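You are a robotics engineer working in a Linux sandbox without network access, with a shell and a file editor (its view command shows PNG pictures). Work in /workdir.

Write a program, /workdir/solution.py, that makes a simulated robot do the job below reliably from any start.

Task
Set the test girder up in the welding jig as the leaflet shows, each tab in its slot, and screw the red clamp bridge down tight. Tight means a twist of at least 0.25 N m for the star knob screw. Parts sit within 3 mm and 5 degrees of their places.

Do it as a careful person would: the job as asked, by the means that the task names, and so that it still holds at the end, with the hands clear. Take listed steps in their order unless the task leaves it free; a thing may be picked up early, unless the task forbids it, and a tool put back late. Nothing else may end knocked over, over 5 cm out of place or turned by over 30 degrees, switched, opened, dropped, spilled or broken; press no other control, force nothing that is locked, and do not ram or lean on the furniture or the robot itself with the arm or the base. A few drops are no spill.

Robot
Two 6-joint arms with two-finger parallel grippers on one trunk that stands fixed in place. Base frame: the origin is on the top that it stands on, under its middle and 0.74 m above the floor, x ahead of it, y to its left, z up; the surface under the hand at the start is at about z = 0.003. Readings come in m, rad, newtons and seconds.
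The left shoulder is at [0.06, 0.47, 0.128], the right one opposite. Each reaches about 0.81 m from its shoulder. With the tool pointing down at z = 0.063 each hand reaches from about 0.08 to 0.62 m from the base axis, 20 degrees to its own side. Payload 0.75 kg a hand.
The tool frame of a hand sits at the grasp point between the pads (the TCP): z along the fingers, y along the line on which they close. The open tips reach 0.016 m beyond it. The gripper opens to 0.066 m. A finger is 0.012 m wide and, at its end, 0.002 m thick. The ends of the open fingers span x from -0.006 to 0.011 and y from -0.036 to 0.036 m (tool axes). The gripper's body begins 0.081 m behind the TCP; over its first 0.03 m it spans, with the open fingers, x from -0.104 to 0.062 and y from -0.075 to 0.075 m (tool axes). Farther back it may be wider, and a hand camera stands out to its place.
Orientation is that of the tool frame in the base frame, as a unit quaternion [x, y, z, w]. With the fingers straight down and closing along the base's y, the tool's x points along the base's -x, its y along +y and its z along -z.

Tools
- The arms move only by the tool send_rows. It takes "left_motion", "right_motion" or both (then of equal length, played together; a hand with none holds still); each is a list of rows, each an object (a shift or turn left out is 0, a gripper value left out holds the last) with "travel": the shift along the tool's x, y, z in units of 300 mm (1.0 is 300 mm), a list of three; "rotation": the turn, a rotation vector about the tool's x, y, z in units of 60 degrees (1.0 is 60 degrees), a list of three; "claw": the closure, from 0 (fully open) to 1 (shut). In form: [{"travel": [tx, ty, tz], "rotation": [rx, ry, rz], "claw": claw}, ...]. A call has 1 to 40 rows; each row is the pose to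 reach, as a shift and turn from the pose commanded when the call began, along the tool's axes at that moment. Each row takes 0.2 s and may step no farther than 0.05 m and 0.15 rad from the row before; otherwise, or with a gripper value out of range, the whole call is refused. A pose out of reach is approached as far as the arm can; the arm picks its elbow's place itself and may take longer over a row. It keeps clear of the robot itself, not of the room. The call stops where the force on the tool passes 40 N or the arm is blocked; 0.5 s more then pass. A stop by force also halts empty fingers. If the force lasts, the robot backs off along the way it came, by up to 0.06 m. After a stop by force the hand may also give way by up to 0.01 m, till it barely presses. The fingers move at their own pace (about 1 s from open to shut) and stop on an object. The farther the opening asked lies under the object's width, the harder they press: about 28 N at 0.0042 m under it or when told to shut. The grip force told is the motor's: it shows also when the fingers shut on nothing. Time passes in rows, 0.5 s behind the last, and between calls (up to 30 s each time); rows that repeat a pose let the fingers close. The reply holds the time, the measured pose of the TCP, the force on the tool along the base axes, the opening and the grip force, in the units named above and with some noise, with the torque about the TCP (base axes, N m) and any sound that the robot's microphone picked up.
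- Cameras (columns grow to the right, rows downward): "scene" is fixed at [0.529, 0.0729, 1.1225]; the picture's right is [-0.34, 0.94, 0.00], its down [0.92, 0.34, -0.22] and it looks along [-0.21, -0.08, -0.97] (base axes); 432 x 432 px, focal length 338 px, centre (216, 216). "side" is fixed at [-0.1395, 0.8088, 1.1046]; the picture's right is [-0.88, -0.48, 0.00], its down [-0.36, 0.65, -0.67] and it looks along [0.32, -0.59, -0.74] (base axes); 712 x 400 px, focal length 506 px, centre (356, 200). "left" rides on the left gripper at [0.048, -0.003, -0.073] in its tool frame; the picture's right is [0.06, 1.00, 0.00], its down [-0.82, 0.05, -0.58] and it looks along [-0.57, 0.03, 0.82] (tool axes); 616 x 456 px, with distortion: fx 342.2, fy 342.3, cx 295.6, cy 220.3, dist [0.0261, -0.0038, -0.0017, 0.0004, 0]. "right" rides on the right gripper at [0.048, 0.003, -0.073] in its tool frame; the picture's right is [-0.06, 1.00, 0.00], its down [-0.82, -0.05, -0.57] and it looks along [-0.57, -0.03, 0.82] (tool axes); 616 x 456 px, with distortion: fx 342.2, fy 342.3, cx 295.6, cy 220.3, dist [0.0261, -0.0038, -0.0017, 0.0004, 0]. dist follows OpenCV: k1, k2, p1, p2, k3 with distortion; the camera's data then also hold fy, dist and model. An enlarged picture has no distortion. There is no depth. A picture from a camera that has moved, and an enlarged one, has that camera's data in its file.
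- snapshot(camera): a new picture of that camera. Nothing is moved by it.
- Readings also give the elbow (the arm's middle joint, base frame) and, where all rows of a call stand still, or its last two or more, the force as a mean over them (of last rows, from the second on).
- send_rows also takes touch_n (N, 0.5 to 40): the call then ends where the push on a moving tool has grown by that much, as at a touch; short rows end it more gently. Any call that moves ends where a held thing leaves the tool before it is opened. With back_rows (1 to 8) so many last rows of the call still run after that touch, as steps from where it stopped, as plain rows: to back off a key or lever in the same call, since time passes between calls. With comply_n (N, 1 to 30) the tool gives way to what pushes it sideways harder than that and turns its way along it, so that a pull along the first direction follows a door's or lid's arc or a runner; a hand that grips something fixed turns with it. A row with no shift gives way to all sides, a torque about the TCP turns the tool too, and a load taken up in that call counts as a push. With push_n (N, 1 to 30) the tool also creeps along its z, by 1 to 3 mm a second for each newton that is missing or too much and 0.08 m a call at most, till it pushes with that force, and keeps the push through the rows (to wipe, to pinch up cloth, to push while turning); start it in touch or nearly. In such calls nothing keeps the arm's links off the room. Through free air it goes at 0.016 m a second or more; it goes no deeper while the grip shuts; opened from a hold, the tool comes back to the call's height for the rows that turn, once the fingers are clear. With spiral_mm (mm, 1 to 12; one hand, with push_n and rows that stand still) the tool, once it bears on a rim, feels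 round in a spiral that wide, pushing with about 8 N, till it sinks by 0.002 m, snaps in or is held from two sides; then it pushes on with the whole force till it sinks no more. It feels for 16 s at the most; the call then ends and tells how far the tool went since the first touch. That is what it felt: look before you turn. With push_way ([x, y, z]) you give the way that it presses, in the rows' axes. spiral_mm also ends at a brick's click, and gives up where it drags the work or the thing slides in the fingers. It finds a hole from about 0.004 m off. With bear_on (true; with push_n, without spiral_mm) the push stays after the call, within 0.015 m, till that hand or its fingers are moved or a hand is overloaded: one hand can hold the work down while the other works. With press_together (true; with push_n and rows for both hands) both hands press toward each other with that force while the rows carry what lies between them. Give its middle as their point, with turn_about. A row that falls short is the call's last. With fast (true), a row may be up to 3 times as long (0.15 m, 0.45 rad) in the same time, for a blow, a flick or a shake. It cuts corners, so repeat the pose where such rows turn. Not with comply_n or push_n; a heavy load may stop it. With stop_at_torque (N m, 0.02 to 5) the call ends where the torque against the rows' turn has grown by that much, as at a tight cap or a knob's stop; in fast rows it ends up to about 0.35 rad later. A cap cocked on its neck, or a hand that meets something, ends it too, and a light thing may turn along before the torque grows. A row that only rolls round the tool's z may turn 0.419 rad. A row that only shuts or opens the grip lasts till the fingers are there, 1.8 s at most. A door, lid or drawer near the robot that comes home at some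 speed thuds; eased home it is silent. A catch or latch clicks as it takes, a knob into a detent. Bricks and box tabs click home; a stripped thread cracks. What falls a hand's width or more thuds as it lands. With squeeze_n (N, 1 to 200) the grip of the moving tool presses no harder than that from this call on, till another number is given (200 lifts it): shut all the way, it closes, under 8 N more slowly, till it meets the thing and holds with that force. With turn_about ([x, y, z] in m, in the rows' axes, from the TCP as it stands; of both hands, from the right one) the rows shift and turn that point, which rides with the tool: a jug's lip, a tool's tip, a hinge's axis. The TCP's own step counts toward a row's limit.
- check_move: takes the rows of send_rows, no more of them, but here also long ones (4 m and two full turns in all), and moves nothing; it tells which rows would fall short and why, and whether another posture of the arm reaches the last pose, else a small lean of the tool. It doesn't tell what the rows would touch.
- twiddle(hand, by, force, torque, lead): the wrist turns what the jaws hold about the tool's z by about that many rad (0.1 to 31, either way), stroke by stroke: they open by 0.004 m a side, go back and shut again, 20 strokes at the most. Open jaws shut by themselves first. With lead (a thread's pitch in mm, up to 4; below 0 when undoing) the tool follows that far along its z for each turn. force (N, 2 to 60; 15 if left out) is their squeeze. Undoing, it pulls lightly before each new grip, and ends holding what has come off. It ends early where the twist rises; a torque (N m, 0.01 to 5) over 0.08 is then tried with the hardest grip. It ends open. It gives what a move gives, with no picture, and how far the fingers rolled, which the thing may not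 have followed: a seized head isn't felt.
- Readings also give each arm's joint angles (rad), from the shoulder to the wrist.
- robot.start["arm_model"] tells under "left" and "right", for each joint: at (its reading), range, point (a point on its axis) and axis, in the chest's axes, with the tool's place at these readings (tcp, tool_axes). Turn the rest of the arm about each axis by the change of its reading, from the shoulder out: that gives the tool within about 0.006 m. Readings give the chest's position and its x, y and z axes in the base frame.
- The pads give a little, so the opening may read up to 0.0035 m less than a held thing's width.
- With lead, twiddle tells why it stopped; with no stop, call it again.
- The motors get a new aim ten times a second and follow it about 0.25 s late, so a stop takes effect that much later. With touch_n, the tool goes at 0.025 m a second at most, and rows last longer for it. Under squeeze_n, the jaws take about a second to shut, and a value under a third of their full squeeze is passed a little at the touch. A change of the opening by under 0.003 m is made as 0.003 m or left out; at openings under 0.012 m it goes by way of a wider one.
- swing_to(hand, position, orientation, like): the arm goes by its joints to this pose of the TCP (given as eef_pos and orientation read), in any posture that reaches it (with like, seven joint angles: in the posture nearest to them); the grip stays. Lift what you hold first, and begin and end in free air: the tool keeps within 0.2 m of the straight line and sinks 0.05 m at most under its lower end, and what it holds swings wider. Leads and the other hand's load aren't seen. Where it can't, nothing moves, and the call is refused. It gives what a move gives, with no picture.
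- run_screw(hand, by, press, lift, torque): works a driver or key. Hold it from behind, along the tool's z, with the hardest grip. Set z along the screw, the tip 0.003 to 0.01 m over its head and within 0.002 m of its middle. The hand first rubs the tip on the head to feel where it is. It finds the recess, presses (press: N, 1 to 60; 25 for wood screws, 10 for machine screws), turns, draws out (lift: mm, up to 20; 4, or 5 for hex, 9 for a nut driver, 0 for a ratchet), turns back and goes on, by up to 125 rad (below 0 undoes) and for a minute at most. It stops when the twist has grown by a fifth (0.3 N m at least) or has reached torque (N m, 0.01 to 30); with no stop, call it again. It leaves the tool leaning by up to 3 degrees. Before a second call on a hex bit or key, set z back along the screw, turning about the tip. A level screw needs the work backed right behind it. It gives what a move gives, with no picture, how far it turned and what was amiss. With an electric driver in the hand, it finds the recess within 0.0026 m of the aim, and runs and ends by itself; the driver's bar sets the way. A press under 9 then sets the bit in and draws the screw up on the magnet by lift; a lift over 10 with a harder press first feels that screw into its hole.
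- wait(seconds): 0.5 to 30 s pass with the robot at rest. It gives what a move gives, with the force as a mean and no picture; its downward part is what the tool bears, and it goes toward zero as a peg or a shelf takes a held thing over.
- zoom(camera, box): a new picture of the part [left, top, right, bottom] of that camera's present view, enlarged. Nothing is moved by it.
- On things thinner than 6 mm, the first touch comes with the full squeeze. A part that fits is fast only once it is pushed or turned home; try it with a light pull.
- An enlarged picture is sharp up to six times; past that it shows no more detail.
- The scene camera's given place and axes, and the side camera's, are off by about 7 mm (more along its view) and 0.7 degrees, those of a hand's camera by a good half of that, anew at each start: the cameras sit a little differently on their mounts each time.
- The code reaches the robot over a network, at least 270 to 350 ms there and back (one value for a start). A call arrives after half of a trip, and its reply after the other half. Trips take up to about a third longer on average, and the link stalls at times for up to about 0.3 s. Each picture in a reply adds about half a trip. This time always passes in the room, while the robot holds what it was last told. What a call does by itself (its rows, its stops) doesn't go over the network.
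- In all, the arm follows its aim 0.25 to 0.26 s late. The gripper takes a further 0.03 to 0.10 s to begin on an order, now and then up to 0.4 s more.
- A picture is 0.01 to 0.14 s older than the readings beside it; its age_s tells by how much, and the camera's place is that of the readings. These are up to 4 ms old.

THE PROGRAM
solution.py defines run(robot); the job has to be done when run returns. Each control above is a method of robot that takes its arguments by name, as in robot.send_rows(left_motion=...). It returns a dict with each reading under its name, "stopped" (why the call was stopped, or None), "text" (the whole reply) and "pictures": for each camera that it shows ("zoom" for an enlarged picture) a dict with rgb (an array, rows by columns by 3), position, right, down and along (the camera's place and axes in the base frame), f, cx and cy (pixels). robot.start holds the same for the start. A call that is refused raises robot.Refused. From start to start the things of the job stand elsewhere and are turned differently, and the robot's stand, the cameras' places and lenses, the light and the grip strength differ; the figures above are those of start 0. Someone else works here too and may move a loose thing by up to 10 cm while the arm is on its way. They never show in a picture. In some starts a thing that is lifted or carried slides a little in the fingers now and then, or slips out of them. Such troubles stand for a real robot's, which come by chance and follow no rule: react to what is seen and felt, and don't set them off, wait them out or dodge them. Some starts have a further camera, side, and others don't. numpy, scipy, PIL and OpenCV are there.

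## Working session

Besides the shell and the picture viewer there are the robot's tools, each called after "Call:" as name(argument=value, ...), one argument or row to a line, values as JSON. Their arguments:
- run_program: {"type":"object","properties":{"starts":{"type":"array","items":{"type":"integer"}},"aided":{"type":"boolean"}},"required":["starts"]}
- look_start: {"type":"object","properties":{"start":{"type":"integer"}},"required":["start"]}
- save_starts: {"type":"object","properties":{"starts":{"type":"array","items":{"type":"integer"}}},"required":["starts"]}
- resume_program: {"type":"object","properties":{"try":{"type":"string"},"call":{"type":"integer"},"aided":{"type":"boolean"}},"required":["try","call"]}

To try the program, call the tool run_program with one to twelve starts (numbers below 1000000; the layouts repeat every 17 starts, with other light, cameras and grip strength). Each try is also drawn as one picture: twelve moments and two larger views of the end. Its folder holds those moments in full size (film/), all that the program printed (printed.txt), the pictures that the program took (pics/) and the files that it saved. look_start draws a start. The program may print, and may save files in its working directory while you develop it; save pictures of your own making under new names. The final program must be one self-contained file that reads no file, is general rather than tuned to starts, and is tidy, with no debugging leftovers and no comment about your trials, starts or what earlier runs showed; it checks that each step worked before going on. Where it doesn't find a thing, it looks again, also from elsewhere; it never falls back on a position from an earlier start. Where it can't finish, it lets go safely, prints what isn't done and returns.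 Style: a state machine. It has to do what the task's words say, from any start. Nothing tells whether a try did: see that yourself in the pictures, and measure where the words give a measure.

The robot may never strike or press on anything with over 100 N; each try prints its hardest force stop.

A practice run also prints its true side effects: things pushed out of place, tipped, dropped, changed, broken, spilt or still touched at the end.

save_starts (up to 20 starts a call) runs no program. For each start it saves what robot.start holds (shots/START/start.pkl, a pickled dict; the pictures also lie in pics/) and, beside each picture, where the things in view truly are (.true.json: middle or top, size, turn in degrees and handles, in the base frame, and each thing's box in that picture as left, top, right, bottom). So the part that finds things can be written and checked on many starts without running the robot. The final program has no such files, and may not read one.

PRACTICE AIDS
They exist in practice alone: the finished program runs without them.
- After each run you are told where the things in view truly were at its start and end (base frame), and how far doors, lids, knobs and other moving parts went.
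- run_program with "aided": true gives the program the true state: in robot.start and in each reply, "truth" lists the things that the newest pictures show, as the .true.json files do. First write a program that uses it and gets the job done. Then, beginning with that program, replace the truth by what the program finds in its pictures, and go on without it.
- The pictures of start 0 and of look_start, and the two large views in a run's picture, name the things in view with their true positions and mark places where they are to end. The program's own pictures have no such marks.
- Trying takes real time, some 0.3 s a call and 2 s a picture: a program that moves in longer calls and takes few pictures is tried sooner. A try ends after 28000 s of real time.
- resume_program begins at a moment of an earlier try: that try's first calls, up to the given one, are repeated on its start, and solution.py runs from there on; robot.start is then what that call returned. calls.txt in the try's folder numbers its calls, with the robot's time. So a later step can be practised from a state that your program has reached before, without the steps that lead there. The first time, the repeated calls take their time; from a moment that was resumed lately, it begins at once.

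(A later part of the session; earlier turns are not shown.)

```bash
cd /workdir; cat src/e_arm.py
```

```text
from d_vision import *  # dev

# ---------------------------------------------------------------- one arm

OPEN = 66 * MM
STAGE = 6.5 * MM
PINCH = np.array([4, 0, 12]) * MM
WAIST_INWARD, WAIST_OUTWARD = 1.345, 1.13
# Standard deviations of what is unknown: joint offsets, sag, the base's shift and tilt, the camera's mount.
FAULTS = np.r_[np.array([3, 3, 3, 3, 3, 6, 0.2, 0.2, 0.4, 0.4]) * DEG, np.array([20, 20, 4]) * MM, 0.6 * DEG,
               0.6 * DEG, np.full(3, 3 * MM), np.full(3, 0.4 * DEG)]
# How far the command leads a joint that comes to rest going down, and going up; what each N m on the shoulder adds.
FRICTION = np.array([(-2.3, -12, -12, -2, -5.5, -2), (2.5, 10, 2, 3, 2, 2.3)]) * 1e-3
DROOP = np.array([(0, -4.6, 0, 0, 0, 0), (0, -2.3, 0, 0, 0, 0)]) * 1e-3


class Arm:
    """Moves one arm, and learns where its camera and fingers truly are for given joint readings."""

    def __init__(self, robot, hand):
        self.robot, self.hand = robot, hand
        self.chain = Chain(robot.start["arm_model"][hand], np.array(robot.start["chest position"]))
        self.side = np.sign(self.chain.shoulder[1])
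        self.foot = Body(ARM_BASE, pose(self.chain.shoulder * (1, 1, 0)))
        self.limits = self.chain.range.copy()
        self.limits[0] = sorted((-self.side * WAIST_INWARD, self.side * WAIST_OUTWARD))
        self.limits[4, 0] = 0.12
        self.limits[2, 0] = self.chain.crook + 0.15
        self.sightings, self.load, self.hold = [], None, None
        self.read(robot.start)
        self.command, self.friction, self.heading, self.unsure = self.q, FRICTION.copy(), np.ones(6, int), 0.0
        self.lens = View(robot.start["pictures"][hand])
        self.mount = inv(read_pose(robot.start, hand)) @ self.lens.given
        self.eye, self.eye_cov = self.mount, spread(3, 0.3)
        self.believe(np.zeros(len(FAULTS)), np.diag(FAULTS ** 2))
        outward = rot(Z * self.side * 62 * DEG)
        self.rest = self.chain.inverse(pose(self.foot.place + outward @ (0.3, 0, 0.25), outward @ rot(Y * math.pi)))

    def read(self, reply):
        self.reading = list(reply[self.hand + "_joint angles"])
        q = self.chain.inverse(read_pose(reply, self.hand), self.chain.joints(self.reading))
        self.q = self.chain.joints(self.reading) if q is None else q
        self.width = reply[self.hand + "_gripper_width"]
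        if self.load:
            self.load.pose = self.tool() @ self.hold

    # -- the learnt model

    def believe(self, faults, cov):
        self.faults, self.cov = faults, cov
        self.base = nudged(np.eye(4), np.r_[faults[10:15], 0], self.chain.shoulder)
        self.bracket = nudged(self.mount, faults[15:])

    def weights(self, q):
        """The rough torque of gravity on the four middle joints."""
        upper, fore = self.chain.upper * math.sin(q[1] + self.chain.crook), self.chain.fore * math.sin(q[1] + q[2])
        c, s, roll, pitch = math.cos(q[1] + q[2]), math.sin(q[1] + q[2]), q[3], q[4]
        hand = 0.81 * (c * math.cos(roll) * math.sin(pitch) + s * math.cos(pitch))
        return np.array([20 * upper + 12.5 * fore + hand, 12.5 * fore + hand,
                         -0.81 * s * math.sin(roll) * math.sin(pitch),
                         0.81 * (c * math.sin(pitch) + s * math.cos(roll) * math.cos(pitch))])

    def offsets(self, q):
        return self.faults[:6] + np.r_[0, self.faults[6:10] * self.weights(q), 0]

    def camera(self, q):
        return self.base @ self.chain.forward(q + self.offsets(q)) @ self.bracket

    def tool(self, q=None):
        return self.camera(self.q if q is None else q) @ inv(self.eye)

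    def slopes(self, q):
        """How the camera's pose changes with each of the faults."""
        flange, points, axes = self.chain.frames(q + self.offsets(q))
        flange, points, axes = self.base @ flange, apply(self.base, points), axes @ self.base[:3, :3].T
        eye = apply(flange, self.bracket[:3, 3])
        joints = np.vstack([np.cross(axes, eye - points).T, axes.T])
        tilts = np.vstack([np.cross([X, Y], eye - self.chain.shoulder).T, np.eye(3)[:, :2]])
        return np.hstack([joints, joints[:, 1:5] * self.weights(q), np.eye(6)[:, :3], tilts,
                          np.kron(np.eye(2), flange[:3, :3])])

    def doubt(self, q):
        """The covariance of the camera's pose."""
        slopes = self.slopes(q)
        return slopes @ self.cov @ slopes.T + (spread(1.5, 0.4) if self.load else spread(0.6, 0.15))

    def trim(self, view):
        """Make the model agree, hereabouts, with a view whose pose has been found from a fixture."""
        self.base = view.pose @ inv(self.camera(view.q)) @ self.base

    def untrim(self):
        self.believe(self.faults, self.cov)

    def learn(self, view, cov):
        """Take in a view whose pose has been found from a fixture."""
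        self.untrim()
        self.sightings.append((view.q, view.pose, np.linalg.inv(cov + spread(0.25, 0.06))))
        for _ in range(3 if len(self.sightings) < 6 else 1):
            firmness, pull = np.diag(FAULTS ** -2), -self.faults / FAULTS ** 2
            for q, seen, weight in self.sightings:
                slopes, miss = self.slopes(q), gap(self.camera(q), seen)
                weight = weight / max(1.0, miss @ weight @ miss / 40) if len(self.sightings) > 5 else weight
                firmness = firmness + slopes.T @ weight @ slopes
                pull = pull + slopes.T @ weight @ miss
            cov = np.linalg.inv(firmness)
            self.believe(self.faults + cov @ pull, cov)

    def learn_fingers(self, view):
        """Find from their outline where the fingers lie before the camera."""
        view.blind = []
        tool = view.pose @ inv(self.eye)
        turn = np.kron(np.eye(2), tool[:3, :3])
        fit = align([view], self.fingers(tool, self.width), [], view.eye, turn @ self.eye_cov @ turn.T)
        if fit.support > 0.4:
            self.eye = inv(fit.moved(tool)) @ view.pose
            self.eye_cov = turn.T @ fit.cov @ turn + spread(0.2, 0.03)
        return fit.support > 0.4

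    def solve(self, tool, margin=0.06, exact=True):
        """The joint readings that bring the true tool to a pose, or None."""
        q = self.chain.inverse(inv(self.base) @ tool @ self.eye @ inv(self.bracket))
        if q is None:
            return None
        q = q - (self.offsets(q - self.faults[:6]) if exact else self.faults[:6])
        q[5] = wrap(q[5])
        return q if self.margin(q) >= margin else None

    def margin(self, q):
        return float(min((q - self.limits[:, 0]).min(), (self.limits[:, 1] - q).min()))

    def joints_for(self, tool):
        q = self.solve(tool, 0.0)
        if q is None:
            raise Trouble(f"a pose is out of the {self.hand} arm's reach")
        return q

    # -- its bodies

    @staticmethod
    def fingers(tool, width):
        return [Body(shape, tool @ pose(Y * side * width / 2)) for side, shape in FINGERS.items()]

    def links(self, q):
        """The tool's pose, and the palm, the forearm and the upper arm."""
        flange, points, axes = self.chain.frames(q + self.offsets(q))
        tool = self.base @ flange @ self.bracket @ inv(self.eye)
        limbs = [Body(shape, self.base @ pose(points[i], axes_from(axes[1], points[i + 1] - points[i])))
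                 for shape, i in ((FOREARM, 2), (UPPER_ARM, 1))]
        return tool, [Body(PALM, tool)] + limbs

    def bodies(self, q=None, width=None):
        tool, links = self.links(self.q if q is None else q)
        return self.fingers(tool, self.width if width is None else width) + links

    # -- its camera

    def look(self, target=None, size=0.1):
        """A view of the hand's camera; with a target, enlarged to about that size round it."""
        self.lens.pose = self.camera(self.q)
        frame = np.array([self.lens.width, self.lens.height])
        share = 1 if target is None else max(0.2, size * self.lens.focal[1] / norm(target - self.lens.eye) / frame[1])
        if share > 0.85:
            picture = self.robot.snapshot(camera=self.hand)["pictures"][self.hand]
        else:
            corner = np.clip(self.lens.project(target) - frame * share / 2, 0, frame * (1 - share))
            box = [int(v) for v in np.r_[corner, corner + frame * share]]
            picture = self.robot.zoom(camera=self.hand, box=box)["pictures"]["zoom"]
        view = View(picture)
        q = self.chain.inverse(view.given @ inv(self.mount), self.q)
        view.q = self.q if q is None else q
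        view.pose, view.cov = self.camera(view.q), self.doubt(view.q)
        view.blind = self.fingers(view.pose @ inv(self.eye), self.width)
        return view

    # -- its moves

    def send(self, commands, claw=None, **options):
        """Play rows that lead through commanded joint angles; returns why they were cut short, if they were."""
        reply = None
        for first in range(0, len(commands), 40):
            back = inv(self.chain.forward(self.command))
            steps = [back @ self.chain.forward(q) for q in commands[first:first + 40]]
            rows = [{"travel": (step[:3, 3] / 0.3).tolist(), "rotation": (rotvec(step[:3, :3]) / (60 * DEG)).tolist(),
                     **({} if claw is None else {"claw": claw})} for step in steps]
            reply = self.robot.send_rows(**{self.hand + "_motion": rows}, **options)
            self.command = commands[first + len(rows) - 1]
            self.read(reply)
            cut = reply["stopped"] or ("out of reach" in reply["text"] and "out of reach")
            if cut or "push_n" in options:
                self.command = self.q
                return cut or None
        return None

    def leads(self, q):
        """How far the command has to lead each joint, going down and going up."""
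        return self.friction + DROOP * self.weights(q)[0]

    def aim(self, q):
        return q + self.leads(q)[self.heading, range(6)]

    def sync(self):
        """Give the robot a whole command for where the arm is; rows only tell it changes."""
        self.command = self.q + self.leads(self.q).mean(0)
        at = self.chain.forward(self.command)
        with contextlib.suppress(self.robot.Refused):
            self.read(self.robot.swing_to(hand=self.hand, position=at[:3, 3].tolist(), like=self.reading,
                                          orientation=Rotation.from_matrix(at[:3, :3]).as_quat().tolist()))

    def relax(self):
        """Stop pressing on whatever the tool touches."""
        self.send([self.q + self.leads(self.q).mean(0)] * 2)

    def play(self, commands):
        cut = self.send(commands + commands[-1:])
        if cut:
            raise Trouble(f"the {self.hand} arm stopped: {cut}")

    def follow(self, waypoints, stride=0.04, last_stride=None):
        """Go through joint waypoints, with each command ahead of its joint by that joint's friction."""
        before, commands = self.heading.copy(), [self.command]
        here, turned, last = self.q, self.q, np.zeros(6)
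        for q in waypoints:
            heading = np.where(np.abs(q - here) > 7e-4, q > here, self.heading).astype(int)
            turned = np.where(heading != self.heading, here, turned)
            self.heading = heading
            if last.any() and unit(last) @ unit(q - here) < 0.8:
                commands.append(commands[-1])
            for share in (0.15, 1):
                commands += self.between(commands[-1], self.aim(here + (q - here) * share),
                                         last_stride if last_stride and q is waypoints[-1] else stride)
            self.unsure += 1.5 * norm(q - here)
            here, last = q, q - here
        self.play(commands[1:])
        self.learn_friction(before, (self.q - turned) * (2 * self.heading - 1) > 1e-3)

    def learn_friction(self, before, moved):
        ahead, behind = (self.heading, range(6)), (1 - self.heading, range(6))
        self.unsure /= self.unsure + 1
        surprise = self.command - self.aim(self.q)
        surprise *= np.maximum(self.unsure, 1 - 5e-3 / np.maximum(np.abs(surprise), 1e-6)) * np.where(moved, 1, 0.7)
        self.friction[ahead] += surprise
        self.friction[behind] += surprise * np.where(self.heading == before, 0.7, 0.3)
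        self.friction += (FRICTION - self.friction) * 0.08
        band = np.maximum(self.friction[1] - self.friction[0], 0.5 * np.ptp(FRICTION, axis=0))
        self.friction[behind] = self.friction[ahead] + band * (1 - 2 * self.heading)

    def between(self, a, b, stride):
        count = 1
        while True:
            steps = [a + (b - a) * k / count for k in range(count + 1)]
            poses = [self.chain.forward(q) for q in steps]
            worst = max(max(norm(g[:3]) / stride, norm(g[3:]) / 0.13) for g in map(gap, poses, poses[1:]))
            if worst <= 1:
                return steps[1:]
            count = max(count + 1, int(count * worst))

    def line(self, *tools):
        """Joint waypoints along straight lines from where the tool is through the given poses."""
        out, here = [], self.tool()
        for tool in tools:
            step = gap(here, tool)
            count = int(max(norm(step[:3]) / 0.03, norm(step[3:]) / 0.15)) + 1
            out += [self.joints_for(blend(here, tool, k / count)) for k in range(1, count + 1)]
            here = tool
        if np.abs(np.diff([self.q] + out, axis=0)).max() > 1.2:
            raise Trouble(f"the {self.hand} wrist would have to turn over")
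        return out

    def miss(self, tool, way, points):
        """How far points that ride with the tool are from where that pose would have them: across a way, and along."""
        miss = apply(self.tool(), points) - apply(tool, points)
        return np.linalg.norm(np.cross(miss, way), axis=1).max(), float((miss @ way).mean())

    def reach(self, tool, within, stride=0.012):
        """Go straight to a pose, and on toward it while the tool stays short."""
        for _ in range(3):
            self.follow(self.line(tool), stride)
            if norm(self.tool()[:3, 3] - tool[:3, 3]) < within:
                break

    def poise(self, tool, way, points, within, back=10 * MM):
        """Come to a pose exactly: slowly, and with every joint last moving as it will on the way ahead."""
        q = self.joints_for(tool)
        behind = shifted(tool, -way * back)
        lean = self.joints_for(behind) - q
        lean = np.sign(lean + 1e-4) * np.maximum(np.abs(lean), np.array([3, 7, 5, 3, 4, 3]) * 1e-3)
        for _ in range(3):
            self.follow(self.line(behind)[:-1] + [q + lean, q + 0.75 * lean, q], 0.008, max(1.1 * MM, within))
            across, along = self.miss(tool, way, points)
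            if across < within and abs(along) < 2.5 * MM:
                break

    def advance(self, tool, way, beyond, firmness=1.0):
        """Go on to a pose and a little beyond, in stages so short that a blocked tool presses only lightly.

        Returns how far the tool stays short of the pose.
        """
        short = (tool[:3, 3] - self.tool()[:3, 3]) @ way
        while True:
            q = self.joints_for(shifted(tool, -way * max(short - firmness * STAGE, -beyond)))
            self.play(self.between(self.command, self.aim(q), 1.6 * MM))
            before, short = short, (tool[:3, 3] - self.tool()[:3, 3]) @ way
            if before - firmness * STAGE <= -beyond or before - short < 0.25 * STAGE or short < 0.5 * MM - beyond:
                return short

    def spread_fingers(self, width):
        self.send([self.command], claw=float(np.clip(1 - width / OPEN, 0, 1)))

    def take(self, part, hold):
        """Note that the fingers hold a part, whose pose in the tool's frame is `hold`; or none."""
        self.load, self.hold = part, hold
        self.unsure += 3

    def press(self, force, **options):
        """Push what is held straight down."""
        return self.send([self.command] * 3, push_n=force, push_way=(-self.tool()[2, :3]).tolist(), **options)

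    def twist(self, turn, torque):
        """Turn the knob between the open fingers down its thread; returns what the robot tells of it."""
        reply = self.robot.twiddle(hand=self.hand, by=turn, torque=torque, lead=PITCH / MM)
        self.read(reply)
        self.command = self.aim(self.q)
        return reply

    def slides(self):
        """Guesses at the held part's pose: as it was, or slid and turned between the pads, or pushed up there."""
        tool, part, guesses = self.tool(), self.load, []
        for scale, up, odds in ((0.25, 0, 0), (1.2, 0, 3), (1.2, 7, 5), (3, 0, 8)):
            slide = spread((3 * scale, 0.3, 3 * scale), np.array([0.3, 5, 0.3]) * scale + (0.6, 0, 0.6), tool[:3, :3])
            cov = part.spinless(repivot(slide, apply(tool, PINCH), part.spot)) + part.loose(0.3, 0.3)
            guesses.append((shifted(part.pose, Z * up * MM), cov, odds))
        return guesses
```

```bash
cd /workdir; cat src/f_world.py
```

```text
from e_arm import *  # dev

# ---------------------------------------------------------------- what is known of the table

NEEDED = {DISC: 6, STUD: 1, BOTTOM_FLANGE: 1, WEB: 1, STIFFENER: 4, END_PLATE: 2, TOP_FLANGE: 1, BRIDGE: 1, SCREW: 2}
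TABLE, TABLE_RADIUS, TABLE_SIDE = np.array([0.3, 0.0, 0.0]), 0.85, 0.64
UPRIGHT_PLATES = (WEB, STIFFENER, END_PLATE)
SURE = 0.4
SCREW_STANDS = 103


class Part(Body):
    """A part with the covariance of its pose; `seat` is its place in the jig once it sits there."""

    def __init__(self, kind, at, cov):
        super().__init__(kind.shape, at, kind.name)
        self.kind, self.cov, self.seat, self.failures = kind, cov, None, []

    @property
    def spot(self):
        return apply(self.pose, self.kind.spot)

    def twin_near(self, at):
        """The pose, of those in which the part looks as it does, that is nearest to the given one."""
        if self.kind.round:
            return pose(self.place, turn_between(at[:3, 2], self.pose[:3, 2]) @ at[:3, :3])
        return max((self.pose @ twin for twin in self.kind.twins), key=lambda t: np.vdot(t[:3, :3], at[:3, :3]))

    def spinless(self, cov):
        """A covariance without the turn that leaves a round part as it is."""
        keep = np.eye(6)
        keep[3:, 3:] -= np.outer(self.pose[:3, 2], self.pose[:3, 2]) * self.kind.round
        return keep @ cov @ keep

    def loose(self, shift, turn):
        return self.spinless(spread(shift, turn))

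    def near(self, cov, odds=0):
        """A guess at its pose: a pose, a covariance about the spot and the logarithm of the odds against it."""
        return self.pose, cov, odds

    def wobble(self, at, lean=0.0):
        """The covariance, about the spot, of the play that the part has in its seat."""
        lean = lean or (0.8 if self.kind in UPRIGHT_PLATES else 0.1)
        play = spread((0.6, 0.6, 0.15), (lean, lean / 3, 0.4), at[:3, :3])
        return self.spinless(repivot(play, at[:3, 3], apply(at, self.kind.spot)))

    def stands(self, at):
        """Guesses at how it stands in a seat: squarely, or, for a plate, tipped to either side."""
        tips = [at @ pose(turn=tipped(X, lean)) for lean in (-10, 10) if self.kind in UPRIGHT_PLATES]
        return [(at, self.wobble(at), 0)] + [(tip, self.wobble(tip, 2.5), 6) for tip in tips]

    @property
    def leans(self):
        return bool(self.seat) and angle(self.pose[:3, 2], Z) > 1 * DEG


class Gate:
    """A shift from a seat at which a part is lined up to within `play`; a seated part may `guide` it."""

    def __init__(self, shift, play, guide=None):
        self.shift, self.play, self.guide = np.array(shift, float) * MM, play * MM, guide


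class Seat:
    """A place for a part on a body, or on the table, with the gates on the way in."""

    def __init__(self, kind, on, local, gates=(), cost=0.0):
        self.kind, self.on, self.local, self.gates, self.cost = kind, on, local, gates, cost

    @property
    def pose(self):
        return self.local if self.on is None else self.on.pose @ self.local


OVER_HOLE, OVER_SLOT = Gate((0, 0, 25), 0.8), Gate((0, 0, 10), 0.6, BOTTOM_FLANGE)


def leaflet_steps(jig):
    """The seats of each step of the leaflet."""
    return [[Seat(DISC, jig, at(*hole), [OVER_HOLE]) for hole in DISC_HOLES],
            [Seat(STUD, jig, at(*STUD_HOLE), [OVER_HOLE])],
            [Seat(BOTTOM_FLANGE, jig, at(), [Gate((0, 0, 20), 1.2)])],
            [Seat(WEB, jig, at(z=6, turn=ALONG), [OVER_SLOT])],
            [Seat(STIFFENER, jig, at(x, y, 6), [Gate((x, 0, 14), 4), Gate((x / 4, 0, 11), 1.5, BOTTOM_FLANGE),
                                                Gate((x / 40, 0, 10), 0.6, BOTTOM_FLANGE)])
             for x, y, *_ in STIFFENER_SLOTS],
            [Seat(END_PLATE, jig, at(x, y, 6), [Gate((0, y / 18, 24), 2.5), OVER_SLOT]) for x, y, *_ in END_SLOTS],
            [Seat(TOP_FLANGE, jig, at(z=66), [Gate((0, 0, 10), 0.6, WEB)])],
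            [Seat(BRIDGE, jig, at(), [Gate((0, 0, 11), 0.7, TOP_FLANGE)])],
            [Seat(SCREW, jig, at(x, y, 96), [Gate((0, 0, 91), 0.8, BRIDGE), Gate((0, 0, 5), 0.8)]) for x, y in INSERTS]]


def slid_to(level, at):
    """A level pose, shifted and turned in its plane to come nearest to another one."""
    return nudged(level, gap(level, at) * (1, 1, 0, 0, 0, 1))


def along_ray(eye, point, size):
    ray = np.r_[unit(point - eye) * size * MM, 0, 0, 0]
    return np.outer(ray, ray)


def levelled(at, eye, middle, height):
    """A fixture's pose slid along the line of sight through its middle to the height, and set level."""
    point = apply(at, middle)
    point = eye + (point - eye) * (height + middle[2] - eye[2]) / (point[2] - eye[2])
    return yawed(point, math.atan2(at[1, 0], at[0, 0])) @ pose(-middle)


class World:
    """The fixtures and the parts. The jig fixes the frame: it is taken to stand level where it was first seen."""

    def __init__(self, feet):
        self.stand = [Body(POLE, np.eye(4))] + feet
        self.jig = self.rack = self.block = self.leaflet = None
        self.parts, self.steps = [], []

    @property
    def fixtures(self):
        return [body for body in (self.jig, self.rack, self.block) if body]

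    def bodies(self, *without):
        known = self.fixtures + [self.leaflet] * bool(self.leaflet) + self.stand + self.parts
        return [body for body in known if body not in without]

    def missing(self, kind):
        return NEEDED[kind] - sum(part.kind is kind for part in self.parts)

    def find_jig(self, view):
        pairs = ring_pairs(view)
        if pairs:
            model, seen = (p[:, :2] @ (1, 1j) for p in (pairs[0], view.on_level(pairs[1], JIG_TOP)))
            turn = np.angle(np.vdot(model - model.mean(), seen - seen.mean()))
            place = seen.mean() - np.exp(1j * turn) * model.mean()
            self.jig = Body(JIG, yawed((place.real, place.imag, JIG_TOP), turn), "jig")
            self.steps = leaflet_steps(self.jig)

    def anchor(self, view, fixture):
        """Correct a view's pose and covariance by a fixture and what sits in it; returns whether that worked."""
        bodies = [fixture] + [part for part in self.parts if part.seat and fixture is self.jig]
        fit = align([view], bodies, self.bodies(*bodies), fixture.middle, view.doubt_at(fixture.middle))
        if fit.amount < 12 or fit.support < 0.3:
            return False
        view.pose = fit.unmoved(view.pose)
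        view.cov = repivot(fit.cov, fit.pivot, view.eye)
        return True

    def track(self, views, part, *guesses):
        """Fit a part to views from the likeliest of some guesses.

        Returns whether the views bear it out, or None where they show too little of it.
        """
        others = self.bodies(part)
        taken = [explained(view, others) for view in views]
        fits = [(align(views, [Body(part.shape, at)], others, apply(at, part.kind.spot), cov, taken), at, odds)
                for at, cov, odds in guesses]
        if fits[0][0].extent < 12:
            return None
        fit, at, _ = max(fits, key=lambda entry: entry[0].merit - entry[2])
        if fit.support < 0.38:
            return False
        part.pose, part.cov = fit.moved(at), fit.cov + part.loose(0.15, 0.3)
        if len(views) == 1:
            part.cov += along_ray(views[0].eye, part.spot, 8 * norm(part.spot - views[0].eye))
        return True

    def check_seated(self, views, *kinds):
        """Measure how the seated parts of some kinds lie within their play, and whether a plate has tipped."""
        for part in [part for kind in kinds for part in self.seated(kind)]:
            square = slid_to(part.seat.pose, part.pose)
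            guesses = [part.near(part.wobble(part.pose, 2.5))] * part.leans + part.stands(square)
            if self.track(views, part, *guesses) and angle(part.pose[:3, 2], Z) < 4 * DEG:
                part.pose = slid_to(square, part.pose)

    def find_fixtures(self, view):
        self.block = self.block or self.find_fixture(view, BLOCK, "block", (-110, -40, 26), WOOD, 0.25)
        self.leaflet = self.leaflet or self.find_fixture(view, LEAFLET, "leaflet", (9, -90, 16), BLACK, 0.3, 1.0)
        if not self.rack:
            self.rack = self.find_fixture(view, RACK, "rack", (50, 100, 10), WOOD, 0.15)
            self.parts += [Part(kind, self.rack.pose @ place, None) for kind, place in RACK_PLACES if self.rack]

    def find_missing(self, view, centre=TABLE, radius=TABLE_RADIUS):
        for kind in (BRIDGE, STUD, DISC, SCREW, BOTTOM_FLANGE, TOP_FLANGE, WEB, END_PLATE, STIFFENER):
            if self.missing(kind) and (self.rack or kind.shape.paint != PLAIN):
                self.parts += self.find(view, kind, centre, radius)

    def find_fixture(self, view, shape, name, spot, paint, least, swing=math.pi):
        spot, others = np.array(spot) * MM, self.bodies()
        rests, best = [(yawed((0, 0, 0), -swing) @ pose(-spot * (1, 1, 0)), 2 * swing)], (least, None)
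        for guess in hunt(view, shape, spot, rests, TABLE, TABLE_RADIUS, others, paint, most=6):
            body = Body(shape, guess)
            cov = spread((4, 4, 1), (0.5, 0.5, 2)) + along_ray(view.eye, body.middle, 6)
            fit = align([view], [body], others, body.middle, cov)
            body = Body(shape, levelled(fit.moved(guess), view.eye, spot, 0), name)
            if fit.support > best[0] and fit.amount > 25 and room([body], self.fixtures, 0) > -5 * MM:
                best = (fit.support, body)
        return best[1]

    def sockets(self, kind):
        """The poses of a part that stands in a hole."""
        jig = [self.jig.pose @ at(*hole) for hole in JIG_HOLES]
        block = [[self.block.pose @ at(*hole) for hole in holes] if self.block else []
                 for holes in (BLOCK_HOLES, SCREW_HOLES)]
        if kind not in (DISC, STUD, SCREW):
            return [self.rack.pose @ place for owner, place in RACK_PLACES if owner is kind and self.rack]
        if kind is SCREW:
            return [hole @ at(z=SCREW_STANDS - hole[2, 3] / MM) for hole in block[1]] + [
                hole @ at(z=SCREW_STANDS - 30) for hole in jig]
        return jig + block[0]

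    def berths(self, part, toward, least=20 * MM):
        """Free places where a part can wait on its way toward a point, the cheapest first."""
        kind, seats = part.kind, []
        if kind in (DISC, STUD):
            seats += [Seat(kind, self.jig, at(*hole), [OVER_HOLE]) for hole in JIG_HOLES]
            seats += [Seat(kind, self.block, at(*hole), [OVER_HOLE]) for hole in BLOCK_HOLES if self.block]
        elif kind is SCREW and self.block:
            seats += [Seat(kind, self.block, at(x, y, SCREW_STANDS), [Gate((0, 0, 44), 0.8)]) for x, y, _ in SCREW_HOLES]
        elif kind is BRIDGE and self.block:
            seats += [Seat(kind, self.block, at(x, y, z, ALONG), cost=1.5) for x, z in ((-5, 46), (-170, 26))
                      for y in (-60, -90)]
        elif self.rack:
            places = [place for owner, place in RACK_PLACES if owner is kind]
            places += [at(159, y, 10, ALONG) for y in (-45, 45) if kind is STIFFENER]
            seats += [Seat(kind, self.rack, place, [Gate((0, 0, 20), 0.6)]) for place in places]
        others = [other for other in self.parts if other is not part]
        seats = [seat for seat in seats if all(Body(kind.shape, seat.pose).distance(o, 5 * MM) > 4 * MM for o in others)]
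        rng, obstacles, spots = np.random.default_rng(len(part.failures)), self.bodies(part), []
        rests = [rest for rest, _ in kind.rests if kind is BRIDGE or len(kind.rests) == 1 or abs(rest[2, 2]) < 0.9][:2]
        for _ in range(600):
            place = (rng.uniform(0.1, 0.5), rng.uniform(-0.42, 0.42) * rng.choice((0.3, 1)), 0)
            spot = yawed(place, rng.uniform(0, 2 * math.pi)) @ rests[rng.integers(3) // 2 % len(rests)]
            if len(spots) < 60 and room([Body(kind.shape, shifted(spot, Z * 20 * MM))], obstacles, 19 * MM) > 18 * MM \
                    and all(Body(kind.shape, spot).distance(o, 19 * MM) > 18 * MM for o in obstacles):
                spots.append(Seat(kind, None, spot, cost=1.5))
        for seat in seats + spots:
            seat.cost += norm(seat.pose[:3, 3] - toward) + norm(seat.pose[:3, 3] - part.place)
        return sorted((seat for seat in seats + spots if norm(seat.pose[:3, 3] - part.place) >= least),
                      key=lambda seat: seat.cost)

    def open_seats(self):
        """The empty seats of the leaflet's first step that is not done."""
        taken = [part.seat for part in self.parts]
        return next(filter(None, ([seat for seat in step if seat not in taken] for step in self.steps)), [])

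    def seated(self, kind):
        return [part for part in self.parts if part.seat and part.kind is kind]

    def guided(self, seat, guide):
        """A seat's pose, moved as far as the seated part of the guiding kind is off its own seat."""
        for part in self.seated(guide):
            return slid_to(seat.pose, slid_to(part.seat.pose, part.pose) @ inv(part.seat.pose) @ seat.pose)
        return seat.pose

    def claim(self, part):
        """Count a part as seated if it sits in an open seat; a plate may be tipped there."""
        for seat in self.open_seats():
            if seat.kind is part.kind and not part.seat:
                home = self.guided(seat, seat.gates[-1].guide)
                at = part.twin_near(home)
                step = gap(np.eye(4), inv(home) @ at)
                tipped_over = part.kind in UPRIGHT_PLATES and 4 * DEG < abs(step[3]) < 16 * DEG
                if norm(step[:2]) < 2.3 * MM and abs(step[2]) < 2.3 * MM and norm(step[3 + tipped_over:]) < 4.2 * DEG:
                    part.seat, part.pose = seat, at if tipped_over else slid_to(home, at)
        return bool(part.seat)

    def settle(self, part, eye):
        """Slide a part along the line of sight until it lies on whatever is under it."""
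        ray = (eye - part.spot) / (eye[2] - part.spot[2])
        part.pose = shifted(part.pose, -ray * part.bottom)
        for _ in range(40):
            if room([part], self.fixtures, 0) > -3.5 * MM:
                break
            part.pose = shifted(part.pose, ray * 2 * MM)

    def find(self, view, kind, centre=TABLE, radius=TABLE_RADIUS, most=None):
        """Parts of a kind that a view shows near a place and that are not known yet, the surest first."""
        others, most = self.bodies(), most or self.missing(kind)
        near = view.eye[2] < 0.6
        guesses = [(guess, False) for guess in hunt(
            view, kind.shape, kind.spot, kind.rests, centre, radius, others,
            levels=(0, 0.028) if near else (0,), most=9 + 3 * most)]
        guesses = [entry for entry in guesses if abs(entry[0][1, 3]) < TABLE_SIDE]
        taken = explained(view, others)
        for socket in self.sockets(kind):
            colours = view.colours(view.project(apply(socket, kind.shape.filling)))
            if norm((socket[:3, 3] - centre)[:2]) < radius and view.shows(kind.shape.paint, colours).mean() > 0.35:
                guesses.append((socket, True))
        scored = []
        for guess, standing in guesses:
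            part = Part(kind, guess, None)
            cov = part.loose(2, 4 if kind is SCREW else 1) if standing else part.loose(3, (5, 5, 7))
            cov += along_ray(view.eye, part.spot, 0 if standing else 10)
            fit = align([view], [part], others, part.spot, cov)
            part.pose, part.cov = fit.moved(guess), cov
            usual = standing or guess[2, 2] * kind.rests[0][0][2, 2] > 0.9
            scored.append((credit(view, part, others, taken) * (1 + 0.1 * usual - 0.02 * fit.strain), part, standing))
        found = []
        for merit, part, standing in sorted(scored, key=lambda entry: -entry[0]):
            sight = unit(part.spot - view.eye)
            rivals = [p for p in found + self.parts if norm(np.cross(sight, p.spot - view.eye)) < 16 * MM]
            if merit > SURE and not rivals and len(found) < most and all(part.distance(p, 0) > -4 * MM for p in found):
                if not standing and not near:
                    self.settle(part, view.eye)
                part.merit = merit  # dev
                found.append(part)
        return found

    def review(self, view, part):
        """Find a part again in a near view, and correct its neighbours; returns whether it is there."""
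        resting = spread((2, 2, 0.7), (1.5, 1.5, 3))
        for other in self.parts:
            if other is not part and not other.seat and other.distance(part, 0.08) < 0.08:
                self.follow(view, other, other.near(resting if other.shape.paint == PLAIN else other.loose(2, 3)))
        if part.shape.paint == PLAIN and self.follow(view, part, part.near(resting), part.near(part.loose(3, 4), 5)):
            return True
        self.parts.remove(part)
        found = self.find(view, part.kind, part.spot, 0.03, 1) or self.find(view, part.kind, part.spot, 0.15, 1)
        self.parts.append(part)
        if found:
            part.pose, part.cov = found[0].pose, found[0].cov
            self.follow(view, part, part.near(part.cov))
        return bool(found)

    def follow(self, view, part, *guesses):
        """Track a loose part; where it lies on the bare table, that tells how far off it is."""
        seen = self.track([view], part, *guesses)
        if seen and abs(part.bottom) < 7 * MM and all(part.distance(body, 3 * MM) == 3 * MM for body in self.fixtures):
            self.settle(part, view.eye)
        return seen
```

```bash
cd /workdir; cat src/g_plan.py
```

```text
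from f_world import *  # dev

# ---------------------------------------------------------------- ways through the air

LEVERS = np.array([0.7, 0.7, 0.5, 0.25, 0.3, 0.15])
CRUISE = 70 * MM


def clearance(arm, q, obstacles, most, width=None):
    """How far an arm with what it holds is from the obstacles and from itself, up to `most`."""
    *hand, forearm, upper = arm.bodies(q, width)
    hand += [Body(arm.load.shape, hand[-1].pose @ arm.hold)] if arm.load else []
    most = room([forearm, upper], [body for body in obstacles if body is not arm.foot], most)
    return room(hand, obstacles + [upper], most)


def route(arm, goal, obstacles, keep):
    """Joint waypoints to the goal that stay `keep` from the obstacles, less near both ends; None if none is found."""
    def height(q):
        tool = arm.tool(q)
        return min(tool[2, 3] - 16 * MM, Body(arm.load.shape, tool @ arm.hold).bottom if arm.load else 1)

    ends = np.array([(clearance(arm, q, obstacles, keep), height(q)) for q in (arm.q, goal)])
    if ends[1, 0] < 2 * MM:
        return None

    def spare(q):
        away = np.linalg.norm((q - np.array([arm.q, goal])) * LEVERS, axis=1)
        needed, floor = np.minimum((ends - 3 * MM + 0.15 * away[:, None]).min(0), (keep, CRUISE))
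        return min(clearance(arm, q, obstacles, needed + 50 * MM) - needed, height(q) - floor)

    def free(a, b):
        share, length = 0.0, np.abs(b - a) @ LEVERS + 1e-9
        while share < 1:
            left = spare(a + (b - a) * share)
            if left < 0:
                return False
            share += (left + 8 * MM) / length
        return True

    def raised(q, by):
        return q - np.array([0, by, 0, 0, -by * (q[4] < 1.5), 0])

    rng, known = np.random.default_rng(0), {}
    nodes = [arm.q, goal]
    fresh = [raised(q, by) for q in (arm.q, goal, (arm.q + goal) / 2) for by in (0.12, 0.3, 0.55)]
    fresh += [arm.solve(arm.tool(q) @ pose(-Z * back)) for q in (arm.q, goal) for back in (0.05, 0.12)]
    for _ in range(4):
        nodes += [q for q in fresh if q is not None and arm.margin(q) > 0.03 and spare(q) > 0]
        scaled = np.array(nodes) * LEVERS
        lengths = np.linalg.norm(scaled[:, None] - scaled, axis=2) + 0.04
        for _ in range(60):
            for (i, j), is_free in known.items():
                lengths[i, j] = lengths[j, i] = lengths[i, j] * is_free
            before = dijkstra(lengths, indices=1, return_predecessors=True)[1]
            if before[0] < 0:
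                break
            path = [0]
            while path[-1] != 1:
                path.append(before[path[-1]])
            for leg in zip(path, path[1:]):
                if leg not in known:
                    known[leg] = free(nodes[leg[0]], nodes[leg[1]])
                if not known[leg]:
                    break
            else:
                return [nodes[i] for i in path[1:]]
        fresh = [raised(arm.q + (goal - arm.q) * rng.random(), 0.6 * rng.random()) + rng.normal(size=6) * 0.3
                 for _ in range(20)]
    return None


# ---------------------------------------------------------------- places to look from

def outlooks(arm, target, distances, elevations, rolls=(0, 180)):
    """Joint readings at which the hand's camera has the target between and beyond the fingers."""
    out = []
    for distance, elevation, azimuth, roll in itertools.product(distances, elevations, range(0, 360, 20), rolls):
        turn = rot(Z * azimuth * DEG) @ rot(Y * (90 + elevation) * DEG)
        eye = target - turn[:, 2] * distance
        turn = turn @ rot(Z * roll * DEG) @ rot(Y * 24 * DEG)
        q = arm.solve(pose(eye - turn @ arm.eye[:3, 3], turn), 0.12, False)
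        if q is not None and abs(q[3]) < 2:
            out.append(q)
    return out


def vantage(arm, options, merit, subject, obstacles, keep, hiders=None):
    """Of the options with room for the arm, the best by its merit times the share of the subject in sight."""
    best, lens = (0, None), arm.lens
    for bound, q in sorted(((merit(q), q) for q in options), key=lambda entry: -entry[0]):
        if bound <= best[0]:
            break
        if clearance(arm, q, obstacles, keep, OPEN) >= keep:
            lens.pose = arm.camera(q)
            lens.blind = arm.fingers(lens.pose @ inv(arm.eye), OPEN)
            points = edge_rows(lens, [subject])[:, :3]
            points = points[::len(points) // 60 + 1]
            share = lens.sees(points, obstacles if hiders is None else hiders).mean()
            best = max(best, (bound * min(1.0, share / 0.75) ** 2, q), key=lambda entry: entry[0])
    return best[1]


# ---------------------------------------------------------------- picking and placing

# The bridge may be taken a little askew where there is no other way; it comes square as the fingers close.
SKEWS = [nudged(np.eye(4), np.r_[0, 0, 0, X * skew * DEG], PINCH / 2) for skew in (0, -7, 7, -13, 13)]


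class Stance:
    """One arm at a part with one grip: how wide it opens, how far it backs off and how far it lifts."""

    def __init__(self, arm, grip, local, at, q, cost):
        self.arm, self.grip, self.local, self.tool, self.q = arm, grip, local, at @ local, q
        stretch, upward_gaze = max(0.0, 0.95 - q[2]), max(0.0, self.tool[2, :3] @ arm.eye[:3, 2] + 0.55)
        self.cost = (cost + grip.cost / 2 + 0.05 / arm.margin(q) + 0.2 * q[3] ** 2 + 0.03 * q[5] ** 2
                     + 30 * stretch ** 2 + 3 * upward_gaze)
        self.opening = self.back = self.rise = None

    def vet(self, body, obstacles, slack):
        """Work out the ways in and out; returns what tight room adds to the cost, or None where there is none."""
        arm, tool, width = self.arm, self.tool, self.grip.width
        if room(arm.fingers(tool, width), obstacles, 0) < -slack or not self.arm_fits(tool, obstacles + [body]):
            return None
        for play in np.array([9, 6, 4, 2.5]) * MM:
            self.opening = min(OPEN, width + 2 * play)
            self.back = self.way_out(body, obstacles, slack, play / 3)
            if self.back:
                break
        else:
            return None
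        for self.rise in np.arange(20, 150, 10) * MM:
            lifted = shifted(tool, Z * self.rise)
            fingers = arm.fingers(lifted, width)
            if room(fingers, obstacles, 2 * MM) < 2 * MM - slack or not self.arm_fits(lifted, obstacles):
                return None
            if room(fingers + [Body(body.shape, shifted(body.pose, Z * self.rise))], obstacles, 13 * MM) > 12 * MM:
                return (9 * MM / play - 1) * 0.6
        return None

    def arm_fits(self, tool, obstacles):
        q = self.arm.solve(tool, 0.04, False)
        if q is None or np.abs(q - self.q).max() > 1:
            return False
        palm, *limbs = self.arm.links(q)[1]
        return (room([palm], obstacles + limbs[1:], 8 * MM) >= 8 * MM
                and room(limbs, [body for body in obstacles if body is not self.arm.foot], 12 * MM) >= 12 * MM)

    def way_out(self, body, obstacles, slack, needed):
        """How far the open hand backs off till it is well clear, or None."""
        for back in np.array([0, 8, 18, 30, 45, 60, 80, 100]) * MM:
            tool = self.tool @ pose(-Z * back)
            free = room(self.arm.fingers(shifted(tool, Z * (3 * MM + slack)), self.opening), obstacles, 16 * MM)
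            own = room(self.arm.fingers(tool, self.opening), [body], 16 * MM) if back else 0
            if free < needed or own < 0 or (back > 40 * MM and not self.arm_fits(tool, obstacles + [body])):
                return None
            if back > 40 * MM and min(free, own) > 15 * MM:
                return back
        return None


class Site:
    """A pose of a part, with the stances for it; they are vetted only when they are asked for."""

    def __init__(self, kind, at, holds, obstacles, seat=None, slack=0.3 * MM):
        self.body, self.obstacles, self.seat, self.slack = Body(kind.shape, at), obstacles, seat, slack
        self.options, self.vetted = {}, {}
        skews = SKEWS if kind is BRIDGE and not seat else SKEWS[:1]
        for arm, grip in holds:
            stances = []
            for twin, skew in itertools.product(kind.twins, skews):
                local = twin @ grip.tool @ skew
                tool = at @ local
                q = arm.solve(tool, exact=False) if tool[2, 2] < 0.1 else None
                if q is not None:
                    stances.append(Stance(arm, grip, local, at, q, 14 * abs(skew[1, 2])))
            if stances:
                self.options[arm, grip] = sorted(stances, key=lambda stance: stance.cost)

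    def stance(self, hold):
        if hold not in self.vetted:
            best = None
            for stance in self.options.get(hold, ()):
                if best and stance.cost >= best.cost:
                    break
                extra = stance.vet(self.body, self.obstacles, self.slack)
                if extra is not None:
                    stance.cost += extra
                    best = stance if not best or stance.cost < best.cost else best
            self.vetted[hold] = best
        return self.vetted[hold]


class Move:
    """One carrying of a part by one arm to a seat; `cost` includes the moves that have to follow."""

    def __init__(self, part, pick, place, seat, cost):
        self.part, self.pick, self.place, self.seat, self.cost = part, pick, place, seat, cost


def cheapest_move(part, start, end, limit=math.inf):
    """The cheapest move between two sites, or None where there is none under the limit."""
    best = None
    bounds = {hold: start.options[hold][0].cost + end.options[hold][0].cost + part.failures.count(hold)
              for hold in start.options if hold in end.options}
    for hold in sorted(bounds, key=bounds.get):
        if bounds[hold] >= limit:
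            break
        if end.stance(hold) and start.stance(hold):
            cost = start.stance(hold).cost + end.stance(hold).cost + part.failures.count(hold)
            if cost < limit:
                best, limit = Move(part, start.stance(hold), end.stance(hold), end.seat, cost), cost
    return best


class Planner:
    """Chooses the next move: straight to a seat, by way of berths, or to get a thing out of the way."""

    RELAY = 4

    def __init__(self, world, arms):
        self.world, self.arms = world, arms

    def site(self, part, seat=None, without=(), holds=None, slack=0.3 * MM):
        """Where a part lies, or a seat for it; it has no stances while a loose thing is in the part's own way."""
        at, obstacles = seat.pose if seat else part.pose, self.world.bodies(part, *without)
        loose = [other for other in self.world.parts if not other.seat and other in obstacles]
        passage = [Body(part.shape, shifted(at, Z * height * MM)) for height in (0 if seat else 8, 16, 30)]
        if any(body.distance(other, 0) < (0 if seat else -2.5 * MM) for body in passage for other in loose):
            holds = []
        elif holds is None:
            arms = [arm for arm in self.arms if norm(at[:3, 3] - arm.chain.shoulder) < 0.85]
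            holds = list(itertools.product(arms, part.kind.grips))
        return Site(part.kind, at, holds, obstacles, seat, slack)

    def again(self, part, seat):
        return cheapest_move(part, self.site(part), self.site(part, seat))

    def direct(self, parts, seats, without=()):
        best, ends = None, {}
        for part in parts:
            start = self.site(part, None, without)
            for seat in seats:
                near = norm(part.place - seat.pose[:3, 3]) < 0.15
                if near or seat not in ends:
                    end = self.site(part, seat, without)
                    ends.update({} if near else {seat: end})
                best = cheapest_move(part, start, end if near else ends[seat], best.cost if best else math.inf) or best
        return best

    def relayed(self, part, seat, without=()):
        """The first of two or three moves that bring a part to a seat."""
        start, end = self.site(part, None, without), self.site(part, seat, without)
        if not any(map(start.stance, start.options)) or not any(map(end.stance, end.options)):
            return None
        firsts, lasts, best = [], [], None
        for berth in self.world.berths(part, seat.pose[:3, 3]):
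            if best and berth.cost + self.RELAY + 1 > best.cost:
                break
            site = self.site(part, berth, without)
            first, last = cheapest_move(part, start, site), cheapest_move(part, site, end)
            if first and last:
                first.cost += last.cost + berth.cost + self.RELAY
                best = first if not best or first.cost < best.cost else best
            elif first or last:
                (firsts if first else lasts).append((site, first or last))
        if best:
            return best
        firsts, lasts = (sorted(legs, key=lambda leg: leg[0].seat.cost + leg[1].cost)[:8] for legs in (firsts, lasts))
        for (one, first), (two, last) in itertools.product(firsts, lasts):
            middle = cheapest_move(part, one, two)
            if middle:
                first.cost += middle.cost + last.cost + one.seat.cost + two.seat.cost + 2 * self.RELAY
                return first
        return None

    def toward(self, parts, seats, without=()):
        """The cheapest first move of one of the parts toward one of the seats."""
        best = self.direct(parts, seats, without)
        if best and best.cost < self.RELAY + 2:
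            return best
        pairs = sorted(itertools.product(parts, seats), key=lambda pair: norm(pair[0].place - pair[1].pose[:3, 3]))
        for part, seat in pairs:
            move = self.relayed(part, seat, without)
            if move:
                return best if best and best.cost < move.cost else move
        return best

    def aside(self, part, holds=None):
        """The cheapest move of a part to a berth off the jig."""
        start, best = self.site(part, holds=holds), None
        for berth in self.world.berths(part, part.place):
            if berth.on is not self.world.jig and (not best or berth.cost < best.cost):
                move = cheapest_move(part, start, self.site(part, berth, holds=holds))
                if move:
                    move.cost += berth.cost
                    best = move if not best or move.cost < best.cost else best
        return best

    def held(self, arm, grip, seats):
        """The cheapest move of what an arm holds, as it now lies in the fingers, to one of the seats."""
        hold, best = (arm, Grip(inv(arm.hold), grip.width, 0)), None
        for seat in seats:
            if not best or seat.cost < best[0]:
                place = self.site(arm.load, seat, holds=[hold], slack=2.5 * MM).stance(hold)
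                if place and (not best or seat.cost + place.cost < best[0]):
                    best = (seat.cost + place.cost, place, seat)
        return best and best[1:]

    def next_move(self, seats):
        loose = [part for part in self.world.parts if not part.seat]
        parts = [part for part in loose if part.kind is seats[0].kind]
        alike = [part for part in self.world.parts if part.seat and part.kind is seats[0].kind]
        move = self.toward(parts, seats)
        if move:
            return move
        wanted = parts + [Body(seat.kind.shape, shifted(seat.pose, Z * 30 * MM)) for seat in seats]
        gaps = {other: min(other.distance(body, 0.1) for body in wanted + [self.world.jig] if body is not other)
                for other in loose}
        for other in sorted(gaps, key=gaps.get)[:4]:
            if gaps[other] < 0.1 and self.toward([part for part in parts if part is not other], seats, [other]):
                move = self.aside(other)
                if move:
                    return move
        return self.direct([part for part in alike if self.toward(parts, [part.seat], [part])], seats)
```

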